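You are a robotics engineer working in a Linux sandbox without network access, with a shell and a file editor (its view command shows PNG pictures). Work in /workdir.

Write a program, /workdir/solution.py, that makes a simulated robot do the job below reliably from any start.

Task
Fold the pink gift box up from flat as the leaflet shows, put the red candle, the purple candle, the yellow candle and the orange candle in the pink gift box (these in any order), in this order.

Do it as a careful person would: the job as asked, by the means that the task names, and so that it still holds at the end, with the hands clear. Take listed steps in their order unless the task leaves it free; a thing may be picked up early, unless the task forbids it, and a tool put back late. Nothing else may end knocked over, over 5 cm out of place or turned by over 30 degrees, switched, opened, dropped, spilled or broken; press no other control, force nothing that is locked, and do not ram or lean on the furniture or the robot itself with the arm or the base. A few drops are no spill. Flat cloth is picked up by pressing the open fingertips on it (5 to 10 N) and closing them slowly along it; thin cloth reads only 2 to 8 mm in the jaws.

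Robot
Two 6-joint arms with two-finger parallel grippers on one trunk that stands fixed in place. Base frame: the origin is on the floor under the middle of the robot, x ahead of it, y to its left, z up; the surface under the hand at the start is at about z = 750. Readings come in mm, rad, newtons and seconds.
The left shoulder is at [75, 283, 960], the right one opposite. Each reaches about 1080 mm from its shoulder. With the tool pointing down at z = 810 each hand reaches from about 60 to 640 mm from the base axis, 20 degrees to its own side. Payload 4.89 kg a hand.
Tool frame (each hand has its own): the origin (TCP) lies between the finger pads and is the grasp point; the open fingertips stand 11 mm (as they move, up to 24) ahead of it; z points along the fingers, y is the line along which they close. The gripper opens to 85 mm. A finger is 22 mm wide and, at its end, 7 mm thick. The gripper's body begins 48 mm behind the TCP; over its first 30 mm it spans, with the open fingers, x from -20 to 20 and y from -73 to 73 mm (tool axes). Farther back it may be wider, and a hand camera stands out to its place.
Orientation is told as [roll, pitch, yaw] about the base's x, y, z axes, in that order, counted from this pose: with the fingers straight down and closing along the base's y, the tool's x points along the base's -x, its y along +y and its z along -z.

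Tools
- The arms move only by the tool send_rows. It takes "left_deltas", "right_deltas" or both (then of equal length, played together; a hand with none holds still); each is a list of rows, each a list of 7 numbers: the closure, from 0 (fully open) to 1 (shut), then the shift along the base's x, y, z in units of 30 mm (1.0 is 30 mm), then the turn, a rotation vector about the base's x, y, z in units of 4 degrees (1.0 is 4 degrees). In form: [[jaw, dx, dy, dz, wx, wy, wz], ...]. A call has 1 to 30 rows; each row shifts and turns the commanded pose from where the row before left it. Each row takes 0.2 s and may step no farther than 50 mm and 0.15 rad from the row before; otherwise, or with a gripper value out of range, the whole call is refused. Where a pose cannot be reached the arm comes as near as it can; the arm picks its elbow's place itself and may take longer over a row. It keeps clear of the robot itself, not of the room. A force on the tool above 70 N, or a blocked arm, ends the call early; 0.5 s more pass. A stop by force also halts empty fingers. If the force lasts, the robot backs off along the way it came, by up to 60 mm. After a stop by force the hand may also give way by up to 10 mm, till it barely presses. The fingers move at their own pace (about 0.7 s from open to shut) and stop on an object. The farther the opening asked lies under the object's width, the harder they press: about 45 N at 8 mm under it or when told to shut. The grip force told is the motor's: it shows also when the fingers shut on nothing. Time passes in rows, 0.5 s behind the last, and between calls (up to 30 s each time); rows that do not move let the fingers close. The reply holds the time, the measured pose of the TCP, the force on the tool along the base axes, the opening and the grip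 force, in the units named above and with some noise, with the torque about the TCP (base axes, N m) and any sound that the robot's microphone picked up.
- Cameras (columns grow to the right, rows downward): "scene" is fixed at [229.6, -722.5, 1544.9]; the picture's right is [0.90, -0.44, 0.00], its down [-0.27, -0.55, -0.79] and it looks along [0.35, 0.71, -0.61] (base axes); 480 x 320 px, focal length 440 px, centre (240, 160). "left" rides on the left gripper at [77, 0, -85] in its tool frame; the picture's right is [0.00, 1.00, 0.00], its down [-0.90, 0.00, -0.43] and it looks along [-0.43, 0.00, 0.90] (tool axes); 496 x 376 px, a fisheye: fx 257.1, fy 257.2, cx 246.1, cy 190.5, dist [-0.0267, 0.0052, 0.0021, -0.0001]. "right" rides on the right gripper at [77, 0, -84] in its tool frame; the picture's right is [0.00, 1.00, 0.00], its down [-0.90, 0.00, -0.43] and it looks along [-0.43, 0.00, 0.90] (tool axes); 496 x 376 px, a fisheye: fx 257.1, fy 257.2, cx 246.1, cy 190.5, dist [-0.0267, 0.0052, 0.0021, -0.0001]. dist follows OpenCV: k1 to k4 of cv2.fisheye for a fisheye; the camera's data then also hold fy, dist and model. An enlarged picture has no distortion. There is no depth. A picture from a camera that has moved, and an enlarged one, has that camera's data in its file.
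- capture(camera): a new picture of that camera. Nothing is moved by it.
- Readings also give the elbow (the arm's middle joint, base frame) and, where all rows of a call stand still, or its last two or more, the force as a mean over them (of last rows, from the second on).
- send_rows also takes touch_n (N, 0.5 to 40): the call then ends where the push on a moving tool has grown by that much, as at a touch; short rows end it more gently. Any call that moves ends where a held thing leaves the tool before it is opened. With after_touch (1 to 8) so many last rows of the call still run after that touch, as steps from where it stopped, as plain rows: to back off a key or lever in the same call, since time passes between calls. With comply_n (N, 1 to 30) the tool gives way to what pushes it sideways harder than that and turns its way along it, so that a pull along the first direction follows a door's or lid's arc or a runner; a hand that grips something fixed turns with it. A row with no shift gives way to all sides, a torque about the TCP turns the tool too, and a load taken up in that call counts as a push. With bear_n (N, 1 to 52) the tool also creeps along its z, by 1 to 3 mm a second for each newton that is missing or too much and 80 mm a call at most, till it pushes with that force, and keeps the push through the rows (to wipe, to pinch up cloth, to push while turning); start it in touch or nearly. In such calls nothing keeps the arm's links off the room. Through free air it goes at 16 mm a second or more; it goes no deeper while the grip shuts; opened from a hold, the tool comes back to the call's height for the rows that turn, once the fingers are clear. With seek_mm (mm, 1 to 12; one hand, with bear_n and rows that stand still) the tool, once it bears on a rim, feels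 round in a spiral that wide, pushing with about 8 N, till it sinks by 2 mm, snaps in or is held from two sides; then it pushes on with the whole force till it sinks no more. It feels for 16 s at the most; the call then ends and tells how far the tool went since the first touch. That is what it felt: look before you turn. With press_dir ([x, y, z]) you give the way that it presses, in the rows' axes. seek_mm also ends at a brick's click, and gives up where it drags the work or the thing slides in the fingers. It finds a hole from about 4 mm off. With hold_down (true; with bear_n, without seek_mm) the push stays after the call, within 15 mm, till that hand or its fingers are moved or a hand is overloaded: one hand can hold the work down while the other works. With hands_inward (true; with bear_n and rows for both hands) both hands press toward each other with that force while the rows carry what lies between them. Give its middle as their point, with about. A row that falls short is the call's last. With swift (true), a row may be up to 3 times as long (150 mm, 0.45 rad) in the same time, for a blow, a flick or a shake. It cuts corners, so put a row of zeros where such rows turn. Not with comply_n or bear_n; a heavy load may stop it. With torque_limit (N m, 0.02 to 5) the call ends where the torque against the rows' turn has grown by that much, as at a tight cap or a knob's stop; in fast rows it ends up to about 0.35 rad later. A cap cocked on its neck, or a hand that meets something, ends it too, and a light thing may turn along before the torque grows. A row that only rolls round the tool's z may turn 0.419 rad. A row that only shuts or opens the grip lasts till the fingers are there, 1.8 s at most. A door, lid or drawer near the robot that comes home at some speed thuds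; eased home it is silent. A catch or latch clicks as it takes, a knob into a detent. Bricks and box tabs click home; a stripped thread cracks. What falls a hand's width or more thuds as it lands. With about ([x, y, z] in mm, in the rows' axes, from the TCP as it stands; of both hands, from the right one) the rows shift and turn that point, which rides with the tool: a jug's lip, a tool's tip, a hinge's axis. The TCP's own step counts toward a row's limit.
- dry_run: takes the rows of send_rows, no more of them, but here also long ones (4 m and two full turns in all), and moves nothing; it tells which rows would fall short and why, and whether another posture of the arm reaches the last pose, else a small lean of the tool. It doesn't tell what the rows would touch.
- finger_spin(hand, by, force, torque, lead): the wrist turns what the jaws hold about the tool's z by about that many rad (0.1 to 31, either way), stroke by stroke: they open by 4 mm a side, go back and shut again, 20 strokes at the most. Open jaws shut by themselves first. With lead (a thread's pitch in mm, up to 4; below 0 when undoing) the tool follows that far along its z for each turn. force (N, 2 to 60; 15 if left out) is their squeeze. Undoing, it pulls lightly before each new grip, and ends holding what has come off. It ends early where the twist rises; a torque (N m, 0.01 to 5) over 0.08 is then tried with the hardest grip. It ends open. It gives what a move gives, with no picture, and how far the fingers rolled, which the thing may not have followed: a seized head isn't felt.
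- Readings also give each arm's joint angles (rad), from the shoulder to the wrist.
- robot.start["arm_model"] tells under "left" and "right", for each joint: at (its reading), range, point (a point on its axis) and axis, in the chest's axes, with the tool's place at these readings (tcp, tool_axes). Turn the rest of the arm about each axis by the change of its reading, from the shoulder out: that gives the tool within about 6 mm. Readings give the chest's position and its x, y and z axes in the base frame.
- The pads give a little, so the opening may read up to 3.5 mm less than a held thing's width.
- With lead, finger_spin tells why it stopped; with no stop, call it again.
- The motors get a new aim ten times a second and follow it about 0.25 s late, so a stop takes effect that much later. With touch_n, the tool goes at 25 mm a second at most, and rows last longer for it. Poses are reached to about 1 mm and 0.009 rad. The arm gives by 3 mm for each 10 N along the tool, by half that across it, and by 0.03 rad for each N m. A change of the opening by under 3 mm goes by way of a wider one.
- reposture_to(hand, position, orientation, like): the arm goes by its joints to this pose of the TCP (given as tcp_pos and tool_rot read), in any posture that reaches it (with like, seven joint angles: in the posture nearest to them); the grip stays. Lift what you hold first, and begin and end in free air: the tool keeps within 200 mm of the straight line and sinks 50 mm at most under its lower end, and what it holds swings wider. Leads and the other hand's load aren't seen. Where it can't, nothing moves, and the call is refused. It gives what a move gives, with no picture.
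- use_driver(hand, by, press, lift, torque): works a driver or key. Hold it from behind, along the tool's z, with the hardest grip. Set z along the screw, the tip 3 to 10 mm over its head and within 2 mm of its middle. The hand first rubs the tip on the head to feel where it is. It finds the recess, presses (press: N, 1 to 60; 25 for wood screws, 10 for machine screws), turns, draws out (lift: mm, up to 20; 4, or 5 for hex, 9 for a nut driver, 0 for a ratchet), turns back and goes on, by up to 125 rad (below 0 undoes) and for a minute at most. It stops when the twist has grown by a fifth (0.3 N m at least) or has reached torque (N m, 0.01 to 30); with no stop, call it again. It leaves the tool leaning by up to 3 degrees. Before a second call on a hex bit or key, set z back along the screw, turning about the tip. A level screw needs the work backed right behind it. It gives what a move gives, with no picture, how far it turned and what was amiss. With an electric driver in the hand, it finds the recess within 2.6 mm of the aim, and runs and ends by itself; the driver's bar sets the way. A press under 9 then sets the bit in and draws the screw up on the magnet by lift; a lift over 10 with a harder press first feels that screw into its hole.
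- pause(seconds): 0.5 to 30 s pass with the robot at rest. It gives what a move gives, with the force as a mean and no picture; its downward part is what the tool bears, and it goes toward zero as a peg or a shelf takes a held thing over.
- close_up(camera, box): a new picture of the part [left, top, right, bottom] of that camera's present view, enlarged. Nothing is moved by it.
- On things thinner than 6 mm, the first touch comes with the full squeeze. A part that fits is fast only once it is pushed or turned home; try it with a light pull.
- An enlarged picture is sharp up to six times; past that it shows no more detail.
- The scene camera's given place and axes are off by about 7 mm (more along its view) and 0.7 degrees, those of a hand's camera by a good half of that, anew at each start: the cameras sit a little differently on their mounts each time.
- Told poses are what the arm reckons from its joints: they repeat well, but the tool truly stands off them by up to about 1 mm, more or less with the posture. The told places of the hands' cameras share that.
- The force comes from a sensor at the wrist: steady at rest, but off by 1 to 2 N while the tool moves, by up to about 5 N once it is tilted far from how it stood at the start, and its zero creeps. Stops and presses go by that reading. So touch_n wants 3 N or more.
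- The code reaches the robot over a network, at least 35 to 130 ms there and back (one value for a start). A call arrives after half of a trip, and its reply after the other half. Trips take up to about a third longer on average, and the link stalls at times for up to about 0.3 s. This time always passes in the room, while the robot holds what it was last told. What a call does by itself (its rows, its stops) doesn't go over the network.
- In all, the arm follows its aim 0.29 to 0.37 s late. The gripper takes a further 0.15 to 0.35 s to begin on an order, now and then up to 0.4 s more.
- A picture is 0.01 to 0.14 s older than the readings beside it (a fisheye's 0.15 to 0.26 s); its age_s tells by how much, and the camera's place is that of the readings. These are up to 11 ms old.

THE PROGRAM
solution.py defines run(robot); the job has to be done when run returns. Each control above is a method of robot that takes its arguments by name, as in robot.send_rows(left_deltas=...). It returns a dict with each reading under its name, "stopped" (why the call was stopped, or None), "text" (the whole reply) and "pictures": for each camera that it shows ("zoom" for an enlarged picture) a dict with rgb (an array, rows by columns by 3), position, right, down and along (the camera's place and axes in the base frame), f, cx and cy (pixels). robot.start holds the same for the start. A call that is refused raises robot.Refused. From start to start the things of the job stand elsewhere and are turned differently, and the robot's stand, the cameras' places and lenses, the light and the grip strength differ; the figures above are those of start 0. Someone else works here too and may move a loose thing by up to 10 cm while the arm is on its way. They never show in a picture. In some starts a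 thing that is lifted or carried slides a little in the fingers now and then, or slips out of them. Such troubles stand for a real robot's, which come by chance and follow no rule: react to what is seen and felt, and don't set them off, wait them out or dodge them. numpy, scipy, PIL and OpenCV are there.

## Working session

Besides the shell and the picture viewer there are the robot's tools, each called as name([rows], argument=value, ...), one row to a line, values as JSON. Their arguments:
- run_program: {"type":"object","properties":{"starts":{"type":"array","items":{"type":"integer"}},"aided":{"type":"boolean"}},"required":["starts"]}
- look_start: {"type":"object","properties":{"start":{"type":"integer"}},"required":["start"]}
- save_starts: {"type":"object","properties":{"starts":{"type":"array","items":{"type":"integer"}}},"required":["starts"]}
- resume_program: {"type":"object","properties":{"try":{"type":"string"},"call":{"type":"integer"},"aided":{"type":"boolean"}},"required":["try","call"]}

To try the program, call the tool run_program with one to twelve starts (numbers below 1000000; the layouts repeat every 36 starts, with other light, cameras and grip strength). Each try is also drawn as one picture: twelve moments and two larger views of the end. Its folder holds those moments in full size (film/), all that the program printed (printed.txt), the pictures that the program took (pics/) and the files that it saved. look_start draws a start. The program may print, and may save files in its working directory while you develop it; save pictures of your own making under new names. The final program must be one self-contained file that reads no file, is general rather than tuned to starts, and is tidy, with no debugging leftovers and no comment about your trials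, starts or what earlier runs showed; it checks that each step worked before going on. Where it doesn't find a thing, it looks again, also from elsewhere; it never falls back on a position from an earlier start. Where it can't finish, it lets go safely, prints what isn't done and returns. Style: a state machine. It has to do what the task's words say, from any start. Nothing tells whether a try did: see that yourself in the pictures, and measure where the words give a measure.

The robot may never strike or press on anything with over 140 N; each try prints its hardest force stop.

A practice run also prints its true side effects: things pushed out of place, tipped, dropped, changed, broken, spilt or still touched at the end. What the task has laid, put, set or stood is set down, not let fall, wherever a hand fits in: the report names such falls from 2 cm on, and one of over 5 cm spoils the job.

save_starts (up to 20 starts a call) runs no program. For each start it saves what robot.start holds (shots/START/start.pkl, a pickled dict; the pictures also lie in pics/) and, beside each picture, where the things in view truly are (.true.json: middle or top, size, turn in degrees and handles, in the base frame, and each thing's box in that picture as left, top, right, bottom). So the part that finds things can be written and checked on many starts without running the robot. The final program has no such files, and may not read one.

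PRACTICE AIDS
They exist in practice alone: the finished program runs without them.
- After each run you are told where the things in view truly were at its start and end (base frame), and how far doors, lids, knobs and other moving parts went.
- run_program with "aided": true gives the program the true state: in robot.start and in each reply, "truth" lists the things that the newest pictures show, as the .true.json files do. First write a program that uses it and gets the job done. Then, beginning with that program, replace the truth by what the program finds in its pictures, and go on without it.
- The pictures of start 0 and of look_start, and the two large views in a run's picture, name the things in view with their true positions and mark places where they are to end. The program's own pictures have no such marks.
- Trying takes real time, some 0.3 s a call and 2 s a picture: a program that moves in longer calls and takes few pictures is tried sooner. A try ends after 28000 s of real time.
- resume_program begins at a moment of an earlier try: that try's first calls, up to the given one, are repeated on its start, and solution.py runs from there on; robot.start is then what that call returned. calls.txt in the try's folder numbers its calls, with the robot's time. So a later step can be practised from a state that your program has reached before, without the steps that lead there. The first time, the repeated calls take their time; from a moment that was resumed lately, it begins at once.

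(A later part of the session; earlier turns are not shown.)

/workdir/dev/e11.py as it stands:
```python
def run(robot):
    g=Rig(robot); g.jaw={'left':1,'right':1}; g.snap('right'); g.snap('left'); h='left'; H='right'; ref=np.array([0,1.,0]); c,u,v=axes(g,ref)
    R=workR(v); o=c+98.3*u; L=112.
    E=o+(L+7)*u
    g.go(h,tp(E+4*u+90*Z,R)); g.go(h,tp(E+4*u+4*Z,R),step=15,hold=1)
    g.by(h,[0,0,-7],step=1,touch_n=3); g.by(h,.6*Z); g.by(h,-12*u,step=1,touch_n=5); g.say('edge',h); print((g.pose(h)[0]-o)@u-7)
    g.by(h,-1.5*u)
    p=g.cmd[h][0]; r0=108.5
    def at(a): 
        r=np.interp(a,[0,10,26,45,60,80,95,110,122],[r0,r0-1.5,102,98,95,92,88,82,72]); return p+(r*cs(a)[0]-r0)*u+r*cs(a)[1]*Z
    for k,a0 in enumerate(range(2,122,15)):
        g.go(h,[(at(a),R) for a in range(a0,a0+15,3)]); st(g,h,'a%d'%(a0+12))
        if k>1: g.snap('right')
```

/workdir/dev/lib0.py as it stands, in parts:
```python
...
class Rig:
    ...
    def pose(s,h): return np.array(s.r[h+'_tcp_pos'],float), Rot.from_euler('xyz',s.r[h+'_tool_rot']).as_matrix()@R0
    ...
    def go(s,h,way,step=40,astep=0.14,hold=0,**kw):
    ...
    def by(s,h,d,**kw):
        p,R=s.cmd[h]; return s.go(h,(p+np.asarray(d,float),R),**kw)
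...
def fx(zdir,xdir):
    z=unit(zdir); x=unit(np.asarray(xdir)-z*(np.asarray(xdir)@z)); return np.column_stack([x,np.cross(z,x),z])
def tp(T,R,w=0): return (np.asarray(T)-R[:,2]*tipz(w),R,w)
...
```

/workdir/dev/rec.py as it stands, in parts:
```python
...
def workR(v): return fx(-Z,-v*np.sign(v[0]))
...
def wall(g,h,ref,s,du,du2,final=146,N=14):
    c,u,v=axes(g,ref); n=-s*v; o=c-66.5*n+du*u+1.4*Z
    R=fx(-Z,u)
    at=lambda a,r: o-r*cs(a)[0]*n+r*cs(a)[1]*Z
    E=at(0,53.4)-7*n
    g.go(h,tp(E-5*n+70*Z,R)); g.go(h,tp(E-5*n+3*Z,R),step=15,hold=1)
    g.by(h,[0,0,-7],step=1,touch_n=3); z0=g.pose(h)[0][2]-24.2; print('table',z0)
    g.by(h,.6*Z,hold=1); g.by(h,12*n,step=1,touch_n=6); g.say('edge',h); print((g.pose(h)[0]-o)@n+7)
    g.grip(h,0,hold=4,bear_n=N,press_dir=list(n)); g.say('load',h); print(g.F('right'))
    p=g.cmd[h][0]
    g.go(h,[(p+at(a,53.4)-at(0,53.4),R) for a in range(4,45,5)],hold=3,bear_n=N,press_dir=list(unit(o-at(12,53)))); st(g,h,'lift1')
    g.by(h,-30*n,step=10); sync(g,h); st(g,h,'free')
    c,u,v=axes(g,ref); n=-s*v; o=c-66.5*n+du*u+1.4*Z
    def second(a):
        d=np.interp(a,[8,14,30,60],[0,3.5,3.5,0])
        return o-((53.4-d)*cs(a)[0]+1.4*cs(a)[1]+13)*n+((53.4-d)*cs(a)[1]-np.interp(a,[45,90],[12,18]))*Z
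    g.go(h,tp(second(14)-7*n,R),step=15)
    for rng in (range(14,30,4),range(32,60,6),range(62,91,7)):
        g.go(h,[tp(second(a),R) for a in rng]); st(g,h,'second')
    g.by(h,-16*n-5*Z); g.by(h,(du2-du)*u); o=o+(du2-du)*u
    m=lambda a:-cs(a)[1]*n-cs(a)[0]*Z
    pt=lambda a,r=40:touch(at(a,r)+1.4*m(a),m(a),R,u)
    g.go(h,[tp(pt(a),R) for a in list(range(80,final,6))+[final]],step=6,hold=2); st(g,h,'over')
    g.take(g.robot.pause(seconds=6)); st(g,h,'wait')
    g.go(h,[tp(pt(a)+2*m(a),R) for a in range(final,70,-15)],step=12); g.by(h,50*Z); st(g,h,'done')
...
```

resume_program(try="022_start3", call=68, aided=true)

```text
start 3: the program ran to its end; ended at 241 s after 89 calls; force stops 0; side effects: gift box is still touched; picture: runs/024_start3/film.png
truly, at the start (base frame, mm): pink gift box middle [496.0, 197.0, 751.0], turned -110.0 degrees; red candle middle [525.0, 496.0, 769.0], turned -157.0 degrees; pink gift box inside top [500.0, 195.0, 753.0], turned -110.0 degrees; purple candle middle [725.0, 350.0, 769.0], turned 96.0 degrees; yellow candle middle [408.0, -153.0, 769.0], turned 86.0 degrees; orange candle middle [556.0, -116.0, 769.0], turned -178.0 degrees; pink gift box left front ear middle [451.0, 345.0, 751.0], turned to 0.0 degrees (shut 90.0, open 0.0); pink gift box left outer wall middle [538.0, 314.0, 751.0], turned to 0.0 degrees (shut 90.0, open 0.0); pink gift box left wall top middle [548.0, 342.0, 751.0], turned to 0.0 degrees (shut 90.0, open 0.0); pink gift box left inner wall middle [558.0, 370.0, 751.0], turned to 0.0 degrees (shut 90.0, open 0.0); pink gift box front wall middle [408.0, 228.0, 751.0], turned to 0.0 degrees (shut 90.0, open 0.0); pink gift box right back ear middle [541.0, 49.0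, 751.0], turned to 0.0 degrees (shut 90.0, open 0.0); pink gift box right inner wall middle [434.0, 23.0, 751.0], turned to 0.0 degrees (shut 90.0, open 0.0); pink gift box right wall top middle [444.0, 51.0, 751.0], turned to 0.0 degrees (shut 90.0, open 0.0); pink gift box right outer wall middle [454.0, 79.0, 751.0], turned to 0.0 degrees (shut 90.0, open 0.0); pink gift box left back ear middle [624.0, 283.0, 751.0], turned to 0.0 degrees (shut 90.0, open 0.0)
truly, at the end (base frame, mm): pink gift box middle [498.0, 197.0, 751.0], turned -110.0 degrees; red candle middle [525.0, 496.0, 769.0], turned -157.0 degrees; pink gift box inside top [502.0, 195.0, 753.0], turned -110.0 degrees; purple candle middle [725.0, 350.0, 769.0], turned 96.0 degrees; yellow candle middle [408.0, -153.0, 769.0], turned 86.0 degrees; orange candle middle [556.0, -116.0, 769.0], turned -178.0 degrees; pink gift box right outer wall middle [456.0, 79.0, 752.0], turned to 0.2 degrees (shut 90.0, open 0.0); pink gift box front wall middle [430.0, 221.0, 778.0], turned to 77.4 degrees (shut 90.0, open 0.0); pink gift box back wall middle [566.0, 172.0, 777.0], turned to 76.7 degrees (shut 90.0, open 0.0); pink gift box right front ear middle [388.0, 104.0, 776.0], turned to -0.7 degrees (shut 90.0, open 0.0); pink gift box right back ear middle [524.0, 55.0, 776.0], turned to -0.6 degrees (shut 90.0, open 0.0); pink gift box right wall top middle [446.0, 51.0, 752.0], turned to -0.0 degrees (shut 90.0, open 0.0); pink gift box left inner wall middle [560.0, 370.0, 754.0], turned to 0.5 degrees (shut 90.0, open 0.0); pink gift box left wall top middle [550.0, 342.0, 753.0], turned to 0.6 degrees (shut 90.0, open 0.0); pink gift box right inner wall middle [436.0, 23.0, 752.0], turned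 to -0.0 degrees (shut 90.0, open 0.0); pink gift box left outer wall middle [540.0, 314.0, 752.0], turned to 1.0 degrees (shut 90.0, open 0.0)
truly, parts that move: pink gift box left front ear turns from 90 (shut) to 0 (open) degrees: 0 at the start, 0 to 86.3 on the way, 86.3 at the end; pink gift box left outer wall turns from 90 (shut) to 0 (open) degrees: 0 at the start, 0 to 1.3 on the way, 1 at the end; pink gift box left wall top turns from 90 (shut) to 0 (open) degrees: 0 at the start, 0 to 0.7 on the way, 0.6 at the end; pink gift box left inner wall turns from 90 (shut) to 0 (open) degrees: 0 at the start, 0 to 0.6 on the way, 0.5 at the end; pink gift box front wall turns from 90 (shut) to 0 (open) degrees: 0 at the start, 0 to 77.5 on the way, 77.4 at the end; pink gift box right back ear turns from 90 (shut) to 0 (open) degrees: 0 at the start, -0.6 to 0 on the way, -0.6 at the end; pink gift box right inner wall turns from 90 (shut) to 0 (open) degrees: 0 at the start, 0 to 0 on the way, -0 at the end; pink gift box right wall top turns from 90 (shut) to 0 (open) degrees: 0 at the start, 0 to 0 on the way, -0 at the end
table t=138.3 [575.3 407.8 773.9] err [0. 0. 0.] F [1.  0.1 1.5] w 0.0 g 24.8 stopped in row 6 (left hand): the force on the tool changed 
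7 0 111.8,0.3:0,-1 | 110.6,-0.3:0,-0 | 110.5,0.2:1,-0 | 110.1,0.4:4,-0 | 109.7,0.2:6,-0 | 109.3,0.1:9,-0 | 109.2,1.0:9,-0
7 0.6 111.6,0.4:0,-1 | 111.4,0.8:0,-1 | 110.3,0.8:1,-1 | 110.0,0.4:3,-1 | 109.8,1.0:4,-1 | 109.6,0.9:6,-1 | 109.1,0.8:9,-1
7 1.2 112.5,0.9:0,-0 | 111.1,1.7:-0,-0 | 111.1,1.7:-0,-0 | 110.2,1.6:2,-0 | 109.9,1.9:4,-0 | 109.6,1.6:6,-0 | 109.2,1.5:9,-0
7 1.8 112.6,1.9:0,-0 | 111.2,2.5:-0,-1 | 111.3,2.4:0,-1 | 110.3,2.1:1,-0 | 110.0,1.7:3,-0 | 109.5,2.6:6,0 | 109.4,2.4:7,0
table t=193.3 [576.6 411.9 774.3] err [0. 0. 0.] F [ 0.1 -0.1 -0.1] w 0.0 g 24.5 stopped in row 7 (left hand): the force on the tool changed 
11 0 112.6,-0.2:1,1 | 111.4,0.0:1,1 | 111.3,0.0:3,1 | 111.1,0.0:6,1 | 111.1,0.0:7,1 | 111.0,0.1:10,0 | 110.9,0.0:13,0
11 0.6 113.0,0.7:0,-0 | 111.6,-0.2:0,-0 | 111.0,0.3:2,-0 | 111.0,0.3:3,-0 | 110.9,0.9:7,-0 | 110.8,0.9:9,0 | 110.7,0.9:12,0
11 1.2 113.1,1.2:-0,-0 | 111.8,0.6:-0,-1 | 111.4,1.1:-0,-1 | 111.2,0.7:2,-1 | 110.9,1.3:3,-1 | 110.8,1.1:6,-1 | 110.7,1.1:9,-1
11 1.8 112.9,2.0:-0,-0 | 112.9,1.7:0,-0 | 111.5,2.2:-0,-0 | 110.9,1.7:2,-0 | 110.9,1.7:3,-0 | 110.7,2.3:6,-1 | 110.6,2.3:9,-0
```

```bash
cd /workdir; cat >> dev/rec.py <<'E'
def MF(g,h): return np.array(g.r[h+'_mean force'])
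def to_edge(g,h,E,n,R,hw,N):
    """E: edge point at table level, n: push direction"""
    S=E-(hw+7)*n
    g.go(h,tp(S+80*Z,R)); g.go(h,[tp(S+6*Z,R)],step=20); g.go(h,tp(S-1.3*Z,R),step=2,hold=3)
    dz=g.pose(h)[0][2]-24.2-750; print('table %.1f'%dz,MF(g,h))
    g.go(h,[tp(S+(dz+.7)*Z,R),tp(E-hw*n+(dz+.7)*Z+1.5*n,R)],step=2,hold=3)
    for i in range(4):
        f=-MF(g,h)@n; print('  f %.1f'%f,'at %.1f z %.1f'%((g.pose(h)[0]-E)@n+hw,g.pose(h)[0][2]-774.2-dz))
        if f>N-1.5: break
        g.by(h,n*(N-f)/2.7,step=1.5,hold=3)
E
python3 - <<'E'
s=open('/workdir/dev/e11.py').read()
a=s.index("    E=o+(L+7)*u"); b=s.index("    p=g.cmd[h][0]")
s=s[:a]+"    to_edge(g,h,o+111.2*u,-u,R,6.3,6.5)\n"+s[b:]
open('/workdir/dev/e11.py','w').write(s)
E
cat dev/lib0.py dev/rec.py dev/e11.py > solution.py
```

```text
(no output)
```

resume_program(try="022_start3", call=68, aided=true)

```text
start 3: the program ran to its end; ended at 160 s after 24 calls; force stops 0; side effects: gift box is still touched; picture: runs/025_start3/film.png
truly, at the start (base frame, mm): pink gift box middle [496.0, 197.0, 751.0], turned -110.0 degrees; red candle middle [525.0, 496.0, 769.0], turned -157.0 degrees; pink gift box inside top [500.0, 195.0, 753.0], turned -110.0 degrees; purple candle middle [725.0, 350.0, 769.0], turned 96.0 degrees; yellow candle middle [408.0, -153.0, 769.0], turned 86.0 degrees; orange candle middle [556.0, -116.0, 769.0], turned -178.0 degrees; pink gift box left front ear middle [451.0, 345.0, 751.0], turned to 0.0 degrees (shut 90.0, open 0.0); pink gift box left outer wall middle [538.0, 314.0, 751.0], turned to 0.0 degrees (shut 90.0, open 0.0); pink gift box left wall top middle [548.0, 342.0, 751.0], turned to 0.0 degrees (shut 90.0, open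 0.0); pink gift box left inner wall middle [558.0, 370.0, 751.0], turned to 0.0 degrees (shut 90.0, open 0.0); pink gift box front wall middle [408.0, 228.0, 751.0], turned to 0.0 degrees (shut 90.0, open 0.0); pink gift box right back ear middle [541.0, 49.0, 751.0], turned to 0.0 degrees (shut 90.0, open 0.0); pink gift box right inner wall middle [434.0, 23.0, 751.0], turned to 0.0 degrees (shut 90.0, open 0.0); pink gift box right wall top middle [444.0, 51.0, 751.0], turned to 0.0 degrees (shut 90.0, open 0.0); pink gift box right outer wall middle [454.0, 79.0, 751.0], turned to 0.0 degrees (shut 90.0, open 0.0); pink gift box left back ear middle [624.0, 283.0, 751.0], turned to 0.0 degrees (shut 90.0, open 0.0)
truly, at the end (base frame, mm): pink gift box middle [498.0, 197.0, 751.0], turned -110.0 degrees; red candle middle [525.0, 496.0, 769.0], turned -157.0 degrees; pink gift box inside top [502.0, 196.0, 753.0], turned -110.0 degrees; purple candle middle [725.0, 350.0, 769.0], turned 96.0 degrees; yellow candle middle [408.0, -153.0, 769.0], turned 86.0 degrees; orange candle middle [556.0, -116.0, 769.0], turned -178.0 degrees; pink gift box right outer wall middle [456.0, 79.0, 752.0], turned to 0.1 degrees (shut 90.0, open 0.0); pink gift box left back ear middle [572.0, 273.0, 783.0], turned to 87.0 degrees (shut 90.0, open 0.0); pink gift box left front ear middle [490.0, 303.0, 783.0], turned to 86.3 degrees (shut 90.0, open 0.0); pink gift box front wall middle [430.0, 221.0, 778.0], turned to 77.5 degrees (shut 90.0, open 0.0); pink gift box back wall middle [566.0, 173.0, 777.0], turned to 76.7 degrees (shut 90.0, open 0.0); pink gift box right front ear middle [388.0, 104.0, 776.0], turned to -0.7 degrees (shut 90.0, open 0.0); pink gift box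 right back ear middle [524.0, 55.0, 776.0], turned to -0.6 degrees (shut 90.0, open 0.0); pink gift box right wall top middle [446.0, 51.0, 752.0], turned to -0.0 degrees (shut 90.0, open 0.0); pink gift box left outer wall middle [540.0, 315.0, 751.0], turned to 0.0 degrees (shut 90.0, open 0.0); pink gift box left wall top middle [550.0, 343.0, 752.0], turned to -0.0 degrees (shut 90.0, open 0.0)
truly, parts that move: pink gift box left front ear turns from 90 (shut) to 0 (open) degrees: 0 at the start, 0 to 86.3 on the way, 86.3 at the end; pink gift box left outer wall turns from 90 (shut) to 0 (open) degrees: 0 at the start, 0 to 0 on the way, 0 at the end; pink gift box left wall top turns from 90 (shut) to 0 (open) degrees: 0 at the start, 0 to 0 on the way, -0 at the end; pink gift box left inner wall turns from 90 (shut) to 0 (open) degrees: 0 at the start, 0 to 0 on the way, 0 at the end; pink gift box front wall turns from 90 (shut) to 0 (open) degrees: 0 at the start, 0 to 77.5 on the way, 77.5 at the end; pink gift box right back ear turns from 90 (shut) to 0 (open) degrees: 0 at the start, -0.6 to 0 on the way, -0.6 at the end; pink gift box right inner wall turns from 90 (shut) to 0 (open) degrees: 0 at the start, 0 to 0 on the way, -0 at the end; pink gift box right wall top turns from 90 (shut) to 0 (open) degrees: 0 at the start, 0 to 0 on the way, -0 at the end
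table 0.0 [0.2 0.2 3.6]
  f 1.6 at 1.1 z 1.8
  f 3.0 at 2.4 z 2.2
  f 2.7 at 4.2 z 2.5
  f 2.1 at 6.0 z 2.6
a14 F [ 0.5  0.6 -0.8]  box [498.0, 197.0, 751.0] -110.0 t0 | bw=76.7 fw=77.5 lbe=87 lfe=86.3?
a29 F [ 0.7  0.8 -0.8]  box [498.0, 197.0, 751.0] -110.0 t0 | bw=76.7 fw=77.5 lbe=87 lfe=86.3?
a44 F [-0.2  0.  -0.1]  box [498.0, 197.0, 751.0] -110.0 t0 | bw=76.7 fw=77.5 lbe=87 lfe=86.3?
a59 F [ 0.2  0.1 -0.1]  box [498.0, 197.0, 751.0] -110.0 t0 | bw=76.7 fw=77.5 lbe=87 lfe=86.3
a74 F [ 0.1  0.7 -0.5]  box [498.0, 197.0, 751.0] -110.0 t0 | bw=76.7 fw=77.5 lbe=87 lfe=86.3
a89 F [-0.3  0.2 -1.2]  box [498.0, 197.0, 751.0] -110.0 t0 | bw=76.7 fw=77.5 lbe=87 lfe=86.3
a104 F [-0.4  0.9 -0.4]  box [498.0, 197.0, 751.0] -110.0 t0 | bw=76.7 fw=77.5 lbe=87 lfe=86.3
a119 F [ 0.   0.3 -0.2]  box [498.0, 197.0, 751.0] -110.0 t0 | bw=76.7 fw=77.5 lbe=87 lfe=86.3
```

```bash
cd /workdir; python3 - <<'E'
s=open('/workdir/dev/rec.py').read()
s=s.replace("g.go(h,[tp(S+(dz+.7)*Z,R),tp(E-hw*n+(dz+.7)*Z+1.5*n,R)],step=2,hold=3)","g.go(h,[tp(S+(dz-.4)*Z,R),tp(E-hw*n+(dz-.4)*Z+1.5*n,R)],step=2,hold=3)")
open('/workdir/dev/rec.py','w').write(s)
s=open('/workdir/dev/e11.py').read()
s=s.replace("R=workR(v)","R=fx(-Z,u)").replace("6.3,6.5","11,6.5")
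open('/workdir/dev/e11.py','w').write(s)
E
cat dev/lib0.py dev/rec.py dev/e11.py > solution.py
```

```text
(no output)
```

resume_program(try="022_start3", call=68, aided=true)

```text
start 3: the program ran to its end; ended at 158 s after 21 calls; force stops 0; side effects: gift box is still touched; picture: runs/026_start3/film.png
truly, at the start (base frame, mm): pink gift box middle [496.0, 197.0, 751.0], turned -110.0 degrees; red candle middle [525.0, 496.0, 769.0], turned -157.0 degrees; pink gift box inside top [500.0, 195.0, 753.0], turned -110.0 degrees; purple candle middle [725.0, 350.0, 769.0], turned 96.0 degrees; yellow candle middle [408.0, -153.0, 769.0], turned 86.0 degrees; orange candle middle [556.0, -116.0, 769.0], turned -178.0 degrees; pink gift box left front ear middle [451.0, 345.0, 751.0], turned to 0.0 degrees (shut 90.0, open 0.0); pink gift box left outer wall middle [538.0, 314.0, 751.0], turned to 0.0 degrees (shut 90.0, open 0.0); pink gift box left wall top middle [548.0, 342.0, 751.0], turned to 0.0 degrees (shut 90.0, open 0.0); pink gift box left inner wall middle [558.0, 370.0, 751.0], turned to 0.0 degrees (shut 90.0, open 0.0); pink gift box front wall middle [408.0, 228.0, 751.0], turned to 0.0 degrees (shut 90.0, open 0.0); pink gift box right back ear middle [541.0, 49.0, 751.0], turned to 0.0 degrees (shut 90.0, open 0.0); pink gift box right inner wall middle [434.0, 23.0, 751.0], turned to 0.0 degrees (shut 90.0, open 0.0); pink gift box right wall top middle [444.0, 51.0, 751.0], turned to 0.0 degrees (shut 90.0, open 0.0); pink gift box right outer wall middle [454.0, 79.0, 751.0], turned to 0.0 degrees (shut 90.0, open 0.0); pink gift box left back ear middle [624.0, 283.0, 751.0], turned to 0.0 degrees (shut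 90.0, open 0.0)
truly, at the end (base frame, mm): pink gift box middle [498.0, 197.0, 751.0], turned -110.0 degrees; red candle middle [525.0, 496.0, 769.0], turned -157.0 degrees; pink gift box inside top [502.0, 196.0, 753.0], turned -110.0 degrees; purple candle middle [725.0, 350.0, 769.0], turned 96.0 degrees; yellow candle middle [408.0, -153.0, 769.0], turned 86.0 degrees; orange candle middle [556.0, -116.0, 769.0], turned -178.0 degrees; pink gift box right outer wall middle [456.0, 79.0, 752.0], turned to 0.1 degrees (shut 90.0, open 0.0); pink gift box left back ear middle [572.0, 273.0, 783.0], turned to 87.0 degrees (shut 90.0, open 0.0); pink gift box left front ear middle [490.0, 303.0, 783.0], turned to 86.3 degrees (shut 90.0, open 0.0); pink gift box front wall middle [430.0, 221.0, 778.0], turned to 77.5 degrees (shut 90.0, open 0.0); pink gift box back wall middle [566.0, 172.0, 777.0], turned to 76.7 degrees (shut 90.0, open 0.0); pink gift box right front ear middle [388.0, 104.0, 776.0], turned to -0.7 degrees (shut 90.0, open 0.0); pink gift box right back ear middle [524.0, 55.0, 776.0], turned to -0.6 degrees (shut 90.0, open 0.0); pink gift box right wall top middle [446.0, 51.0, 752.0], turned to -0.0 degrees (shut 90.0, open 0.0); pink gift box left outer wall middle [540.0, 315.0, 751.0], turned to 0.0 degrees (shut 90.0, open 0.0); pink gift box left wall top middle [550.0, 343.0, 752.0], turned to 7.6 degrees (shut 90.0, open 0.0)
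truly, parts that move: pink gift box left front ear turns from 90 (shut) to 0 (open) degrees: 0 at the start, 0 to 86.3 on the way, 86.3 at the end; pink gift box left outer wall turns from 90 (shut) to 0 (open) degrees: 0 at the start, 0 to 4.7 on the way, 0 at the end; pink gift box left wall top turns from 90 (shut) to 0 (open) degrees: 0 at the start, 0 to 29.1 on the way, 7.6 at the end; pink gift box left inner wall turns from 90 (shut) to 0 (open) degrees: 0 at the start, 0 to 16 on the way, 0.7 at the end; pink gift box front wall turns from 90 (shut) to 0 (open) degrees: 0 at the start, 0 to 77.5 on the way, 77.5 at the end; pink gift box right back ear turns from 90 (shut) to 0 (open) degrees: 0 at the start, -0.6 to 0 on the way, -0.6 at the end; pink gift box right inner wall turns from 90 (shut) to 0 (open) degrees: 0 at the start, 0 to 0 on the way, -0 at the end; pink gift box right wall top turns from 90 (shut) to 0 (open) degrees: 0 at the start, 0 to 0 on the way, -0 at the end
table 0.0 [-1.  -1.4  2.8]
  f 4.4 at -0.0 z 0.0
  f 6.4 at 0.1 z 0.0
a14 F [2.3 9.2 0.7]  box [498.0, 197.0, 751.0] -110.0 t0 | bw=76.7 fw=77.5 lbe=87 lfe=86.3? liw=10.5 low=3.4 lwt=10.8
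a29 F [1.1 3.6 1.1]  box [498.0, 197.0, 751.0] -110.0 t0 | bw=76.7 fw=77.5 lbe=87 lfe=86.3? liw=16 low=4.7 lwt=29.1
a44 F [-0.9  0.6 -0.3]  box [498.0, 197.0, 751.0] -110.0 t0 | bw=76.7 fw=77.5 lbe=87 lfe=86.3? lwt=7.6
a59 F [ 0.4  0.2 -0.6]  box [498.0, 197.0, 751.0] -110.0 t0 | bw=76.7 fw=77.5 lbe=87 lfe=86.3 lwt=7.6
a74 F [-0.1  0.7 -0.5]  box [498.0, 197.0, 751.0] -110.0 t0 | bw=76.7 fw=77.5 lbe=87 lfe=86.3 lwt=7.6
a89 F [-0.1  0.8 -0.3]  box [498.0, 197.0, 751.0] -110.0 t0 | bw=76.7 fw=77.5 lbe=87 lfe=86.3 lwt=7.6
a104 F [ 0.5  0.5 -0.7]  box [498.0, 197.0, 751.0] -110.0 t0 | bw=76.7 fw=77.5 lbe=87 lfe=86.3 lwt=7.6
a119 F [ 0.5  0.3 -0.5]  box [498.0, 197.0, 751.0] -110.0 t0 | bw=76.7 fw=77.5 lbe=87 lfe=86.3 lwt=7.6
```

```bash
cd /workdir; ls; ls dev runs; cat dev/lib0.py; cat dev/rec.py
```

```text
dev
pics
runs
shots
solution.py
start0
dev:
e1.py
e10.py
e11.py
e12.py
e2.py
e3.py
e4.py
e5.py
e6.py
e7.py
e8.py
e9.py
lib0.py
mont.py
pr.sh
rec.py
top.py

runs:
003_start6
004_start6
005_start6
006_start6
007_start6
008_start6
009_start11
010_start11
011_start22
012_start3
013_start3
014_start3
015_start3
016_start3
017_start3
018_start3
019_start3
020_start3
021_start3
022_start3
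023_start3
024_start3
025_start3
026_start3
import numpy as np, time
from scipy.spatial.transform import Rotation as Rot
np.set_printoptions(precision=1, suppress=True, linewidth=200)
R0=np.diag([-1.,1.,-1.])
Z=np.array([0,0,1.])
def rv(v): return Rot.from_rotvec(np.asarray(v,float)).as_matrix()
def rd(axis,deg): return rv(np.asarray(axis,float)/np.linalg.norm(axis)*np.radians(deg))
def logR(R): return Rot.from_matrix(R).as_rotvec()
def tipz(w): return 11+np.sqrt(57.5**2-(37-(85.3-w)/2)**2)-44
class Rig:
    def __init__(s,robot):
        s.robot=robot; s.r=robot.start; s.cmd={}; s.jaw={}; s.truth={}
        s.take(s.r)
        for h in ('left','right'):
            s.cmd[h]=s.pose(h); s.jaw[h]=max(0,1-s.r[h+'_gripper_width']/85.) if s.r[h+'_grasp_force']<3 else 1.
    def take(s,r):
        if 'left_tcp_pos' in r: s.r=r
        for t in r.get('truth') or []: s.truth[t['name'].replace('pink gift box ','')]=dict(t,clock=r.get('clock'))
        return r
    def pose(s,h): return np.array(s.r[h+'_tcp_pos'],float), Rot.from_euler('xyz',s.r[h+'_tool_rot']).as_matrix()@R0
    def F(s,h): return np.array(s.r[h+'_ft_force'])
    def rows(s,h,way,step,astep):
        p,R=s.cmd[h]; j=s.jaw[h]; out=[]
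        for w in way:
            q,Q=w[0],w[1]; j2=j if len(w)<3 or w[2] is None else max(0,min(1,1-w[2]/85.))
            d=np.asarray(q)-p; a=logR(Q@R.T)
            n=int(max(1,np.ceil(np.linalg.norm(d)/step),np.ceil(np.linalg.norm(a)/astep)))
            for i in range(n): out.append([float(j2),*(d/n/30),*(np.degrees(a)/n/4)])
            p,R,j=np.asarray(q,float),Q,j2
        return [[float(x) for x in r] for r in out],(p,R),j
    def go(s,h,way,step=40,astep=0.14,hold=0,**kw):
        if isinstance(way,tuple): way=[way]
        rows,end,j=s.rows(h,way,step,astep)
        rows+= [[j,0,0,0,0,0,0]]*hold
        s.jaw[h]=j
        for i in range(0,len(rows),30):
            r=s.take(s.robot.send_rows(**{h+'_deltas':rows[i:i+30]},**kw))
            if r['stopped']: 
                s.cmd[h]=s.pose(h); return r
        s.cmd[h]=end if not ('bear_n' in kw or 'comply_n' in kw) else s.pose(h)
        return r
    def by(s,h,d,**kw):
        p,R=s.cmd[h]; return s.go(h,(p+np.asarray(d,float),R),**kw)
    def grip(s,h,w,hold=0,**kw):
        p,R=s.cmd[h]; return s.go(h,(p,R,w),hold=hold,**kw)
    def snap(s,c='scene'): return s.take(s.robot.capture(camera=c))
    def zoom(s,c,pt,size,pic):
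        d=np.asarray(pt)-pic['position']; x,y,z=d@pic['right'],d@pic['down'],d@pic['along']
        if pic.get('model')=='fisheye':
            rr=np.hypot(x,y); th=np.arctan2(rr,z); k=th/rr; u,v=pic['cx']+pic['f']*k*x,pic['cy']+pic['f']*k*y
        else: u,v=pic['cx']+pic['f']*x/z,pic['cy']+pic['f']*y/z
        hw=pic['f']*size/np.linalg.norm(d)/2; H,W=pic['rgb'].shape[:2]
        return s.take(s.robot.close_up(camera=c,box=[int(max(0,u-hw)),int(max(0,v-hw*.67)),int(min(W,u+hw)),int(min(H,v+hw*.67))]))
    def box(s):
        b=s.truth['pink gift box']; a=np.radians(b['yaw']); u=np.array([np.cos(a),np.sin(a),0])
        return np.array([*b['centre'][:2],750.]),u,np.cross(Z,u)
    def ang(s):
        b=s.truth['pink gift box']
        sh=lambda n:''.join(w[0] for w in n.split())
        return 'box %s %s t%s | '%(b['centre'],b['yaw'],b['tilt'])+' '.join('%s=%g%s'%(sh(n),t['now'],'' if t['clock']==s.r.get('clock') else '?') for n,t in sorted(s.truth.items()) if 'now' in t and abs(t['now'])>1.5)
    def say(s,tag,h):
        p,R=s.pose(h)
        print(tag,'t=%.1f'%s.r['clock'],p,'err',p-s.cmd[h][0],'F',s.F(h),'w',s.r[h+'_gripper_width'],'g',s.r[h+'_grasp_force'],(s.r['stopped'] or '')[:60])
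def frame(zdir,ydir):
    z=np.asarray(zdir,float); z=z/np.linalg.norm(z); y=np.asarray(ydir,float); y=y-z*(y@z); y/=np.linalg.norm(y)
    return np.column_stack([np.cross(y,z),y,z])
def unit(a): a=np.asarray(a,float); return a/np.linalg.norm(a)
def fx(zdir,xdir):
    z=unit(zdir); x=unit(np.asarray(xdir)-z*(np.asarray(xdir)@z)); return np.column_stack([x,np.cross(z,x),z])
def tp(T,R,w=0): return (np.asarray(T)-R[:,2]*tipz(w),R,w)
def tilt(d,deg): return rd(np.cross(Z,d),deg)
def sync(g,h):
    g.take(g.robot.send_rows(**{h+'_deltas':[[float(g.jaw[h]),0,0,0,0,0,0]]})); g.cmd[h]=g.pose(h)
def cs(a): return np.cos(np.radians(a)),np.sin(np.radians(a))
def st(g,h,tag):
    print(tag,'F',g.F(h),(g.r['stopped'] or '')[:70],g.ang())
    if 'limit' in (g.r['stopped'] or ''): raise SystemExit
    for l in g.r['text'].split('\n'):
        if 'click' in l or 'sound' in l or 'hear' in l or 'short' in l: print('   >>',l)
def hold(g,H,T,d,leandeg,N):
    R=tilt(d,leandeg)@fx(-Z,-d)
    T=T+(2.8+11*cs(leandeg)[1])*Z
    g.go(H,tp(T+80*Z,R)); g.go(H,tp(T+4*Z,R),step=15,hold=1)
    g.grip(H,0,hold=6,bear_n=N,hold_down=True,press_dir=[0,0,-1]); g.say('hold',H)
def axes(g,ref):
    c,u,v=g.box(); u=u*np.sign(u@ref); return c,u,np.cross(Z,u)
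TIPS=np.array([[sx*11,sy*y,-z] for sx in (1,-1) for sy in (1,-1) for y,z in ((7,0),(13,6))],float)
def touch(P,m,R,hingeaxis):
    """tip position so that the closed fingers touch the plane (P, normal m) at P"""
    V=TIPS@R.T; d=V@m; w=np.exp(-(d-d.min())/1.5); V0=(V*w[:,None]).sum(0)/w.sum()
    V0=V0-hingeaxis*(V0@hingeaxis); V0=V0+m*(d.min()-V0@m)
    return P-V0
def workR(v): return fx(-Z,-v*np.sign(v[0]))
def holdL(g,H,T,d,x,leandeg,N):
    R=tilt(d,leandeg)@fx(-Z,x)
    T=T+(2.8+max(7*cs(leandeg)[1],13*cs(leandeg)[1]-6*cs(leandeg)[0]))*Z
    g.go(H,tp(T+80*Z,R)); g.go(H,tp(T+4*Z,R),step=15,hold=1)
    g.grip(H,0,hold=6,bear_n=N,hold_down=True,press_dir=[0,0,-1]); g.say('hold',H)
def wall(g,h,ref,s,du,du2,final=146,N=14):
    c,u,v=axes(g,ref); n=-s*v; o=c-66.5*n+du*u+1.4*Z
    R=fx(-Z,u)
    at=lambda a,r: o-r*cs(a)[0]*n+r*cs(a)[1]*Z
    E=at(0,53.4)-7*n
    g.go(h,tp(E-5*n+70*Z,R)); g.go(h,tp(E-5*n+3*Z,R),step=15,hold=1)
    g.by(h,[0,0,-7],step=1,touch_n=3); z0=g.pose(h)[0][2]-24.2; print('table',z0)
    g.by(h,.6*Z,hold=1); g.by(h,12*n,step=1,touch_n=6); g.say('edge',h); print((g.pose(h)[0]-o)@n+7)
    g.grip(h,0,hold=4,bear_n=N,press_dir=list(n)); g.say('load',h); print(g.F('right'))
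    p=g.cmd[h][0]
    g.go(h,[(p+at(a,53.4)-at(0,53.4),R) for a in range(4,45,5)],hold=3,bear_n=N,press_dir=list(unit(o-at(12,53)))); st(g,h,'lift1')
    g.by(h,-30*n,step=10); sync(g,h); st(g,h,'free')
    c,u,v=axes(g,ref); n=-s*v; o=c-66.5*n+du*u+1.4*Z
    def second(a):
        d=np.interp(a,[8,14,30,60],[0,3.5,3.5,0])
        return o-((53.4-d)*cs(a)[0]+1.4*cs(a)[1]+13)*n+((53.4-d)*cs(a)[1]-np.interp(a,[45,90],[12,18]))*Z
    g.go(h,tp(second(14)-7*n,R),step=15)
    for rng in (range(14,30,4),range(32,60,6),range(62,91,7)):
        g.go(h,[tp(second(a),R) for a in rng]); st(g,h,'second')
    g.by(h,-16*n-5*Z); g.by(h,(du2-du)*u); o=o+(du2-du)*u
    m=lambda a:-cs(a)[1]*n-cs(a)[0]*Z
    pt=lambda a,r=40:touch(at(a,r)+1.4*m(a),m(a),R,u)
    g.go(h,[tp(pt(a),R) for a in list(range(80,final,6))+[final]],step=6,hold=2); st(g,h,'over')
    g.take(g.robot.pause(seconds=6)); st(g,h,'wait')
    g.go(h,[tp(pt(a)+2*m(a),R) for a in range(final,70,-15)],step=12); g.by(h,50*Z); st(g,h,'done')
def ear(g,h,ref,s,final=158):
    c,u,v=axes(g,ref); n=-s*v; o=c-66.5*n+95*u
    R=workR(v)
    def at(a,r=42):
        e=cs(a)[0]*u+cs(a)[1]*n; m=cs(a)[1]*u-cs(a)[0]*n
        return o+r*e+m*(1.4+11*abs(m@R[:,0])+13*abs(m@R[:,1]))+Z*np.interp(a,[5,50],[7,30])
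    g.go(h,tp(at(-40)+80*Z,R)); g.go(h,tp(at(-40),R),step=15)
    for a0 in (-35,1,37,73):
        g.go(h,[tp(at(a),R) for a in range(a0,min(95,a0+36),9)]); st(g,h,'ear%d'%(a0+27))
        if np.linalg.norm(g.F(h))>12: raise SystemExit
    g.go(h,[tp(at(a),R) for a in list(range(100,final,10))+[final]],hold=1); st(g,h,'earover')
    g.take(g.robot.pause(seconds=6)); st(g,h,'wait')
    g.go(h,[tp(at(a),R) for a in range(final-15,80,-15)]); g.by(h,60*Z,step=20); st(g,h,'eardone')

def flap(g,h,ref):
    c,u,v=axes(g,ref); R=workR(v); o=c+98.3*u+1.4*Z; L=112.
    at=lambda a,r: o+r*cs(a)[0]*u+r*cs(a)[1]*Z
    E=at(0,L)+7*u
    g.go(h,tp(E+5*u+90*Z,R)); g.go(h,tp(E+5*u+3*Z,R),step=15,hold=1)
    g.by(h,[0,0,-7],step=1,touch_n=3); g.by(h,-12*u,step=1,touch_n=5); g.say('edge',h); print((g.pose(h)[0]-o)@u-7)
    for i in range(3):
        g.grip(h,0,hold=2); f=g.F(h)@u; g.say('load',h)
        if f>6: break
        g.by(h,-u*(8-f)/3.3,step=1)
    p=g.cmd[h][0]
    for rng in (range(2,13,2),range(14,27,3),range(29,42,3)):
        g.go(h,[(p+at(a,L-2-min(a,15)/15)-at(0,L-2),R) for a in rng]); st(g,h,'lift')
    g.grip(h,0,hold=5)
    g.by(h,40*u,step=15); st(g,h,'free'); g.snap('right')
def flap2(g,h,ref):
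    c,u,v=axes(g,ref); R=workR(v); o=c+98.3*u+1.4*Z; L=112.
    def second(a):
        d=np.interp(a,[8,12,30,60],[0,2.5,2.5,1])
        return o+((L-d)*cs(a)[0]+1.4*cs(a)[1]+13)*u+((L-d)*cs(a)[1]-np.interp(a,[45,90],[14,20]))*Z
    g.go(h,tp(second(8)+5*u,R),step=15)
    for rng in (range(8,30,3),range(32,60,4),range(62,91,4)):
        g.go(h,[tp(second(a),R) for a in rng]); st(g,h,'second')
    g.snap('right')
    top=c+95*u+54.4*Z
    m=lambda b: cs(b)[0]*u+cs(b)[1]*Z
    pt=lambda b,r=40: touch(top-r*cs(b)[1]*u+r*cs(b)[0]*Z+3.4*m(b),m(b),R,v)
    for rng in (range(0,31,6),range(36,61,6),range(66,91,6)):
        g.go(h,[tp(pt(b),R) for b in rng],hold=1); st(g,h,'roll'); g.snap('right')
def MF(g,h): return np.array(g.r[h+'_mean force'])
def to_edge(g,h,E,n,R,hw,N):
    """E: edge point at table level, n: push direction"""
    S=E-(hw+7)*n
    g.go(h,tp(S+80*Z,R)); g.go(h,[tp(S+6*Z,R)],step=20); g.go(h,tp(S-1.3*Z,R),step=2,hold=3)
    dz=g.pose(h)[0][2]-24.2-750; print('table %.1f'%dz,MF(g,h))
    g.go(h,[tp(S+(dz-.4)*Z,R),tp(E-hw*n+(dz-.4)*Z+1.5*n,R)],step=2,hold=3)
    for i in range(4):
        f=-MF(g,h)@n; print('  f %.1f'%f,'at %.1f z %.1f'%((g.pose(h)[0]-E)@n+hw,g.pose(h)[0][2]-774.2-dz))
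        if f>N-1.5: break
        g.by(h,n*(N-f)/2.7,step=1.5,hold=3)
```

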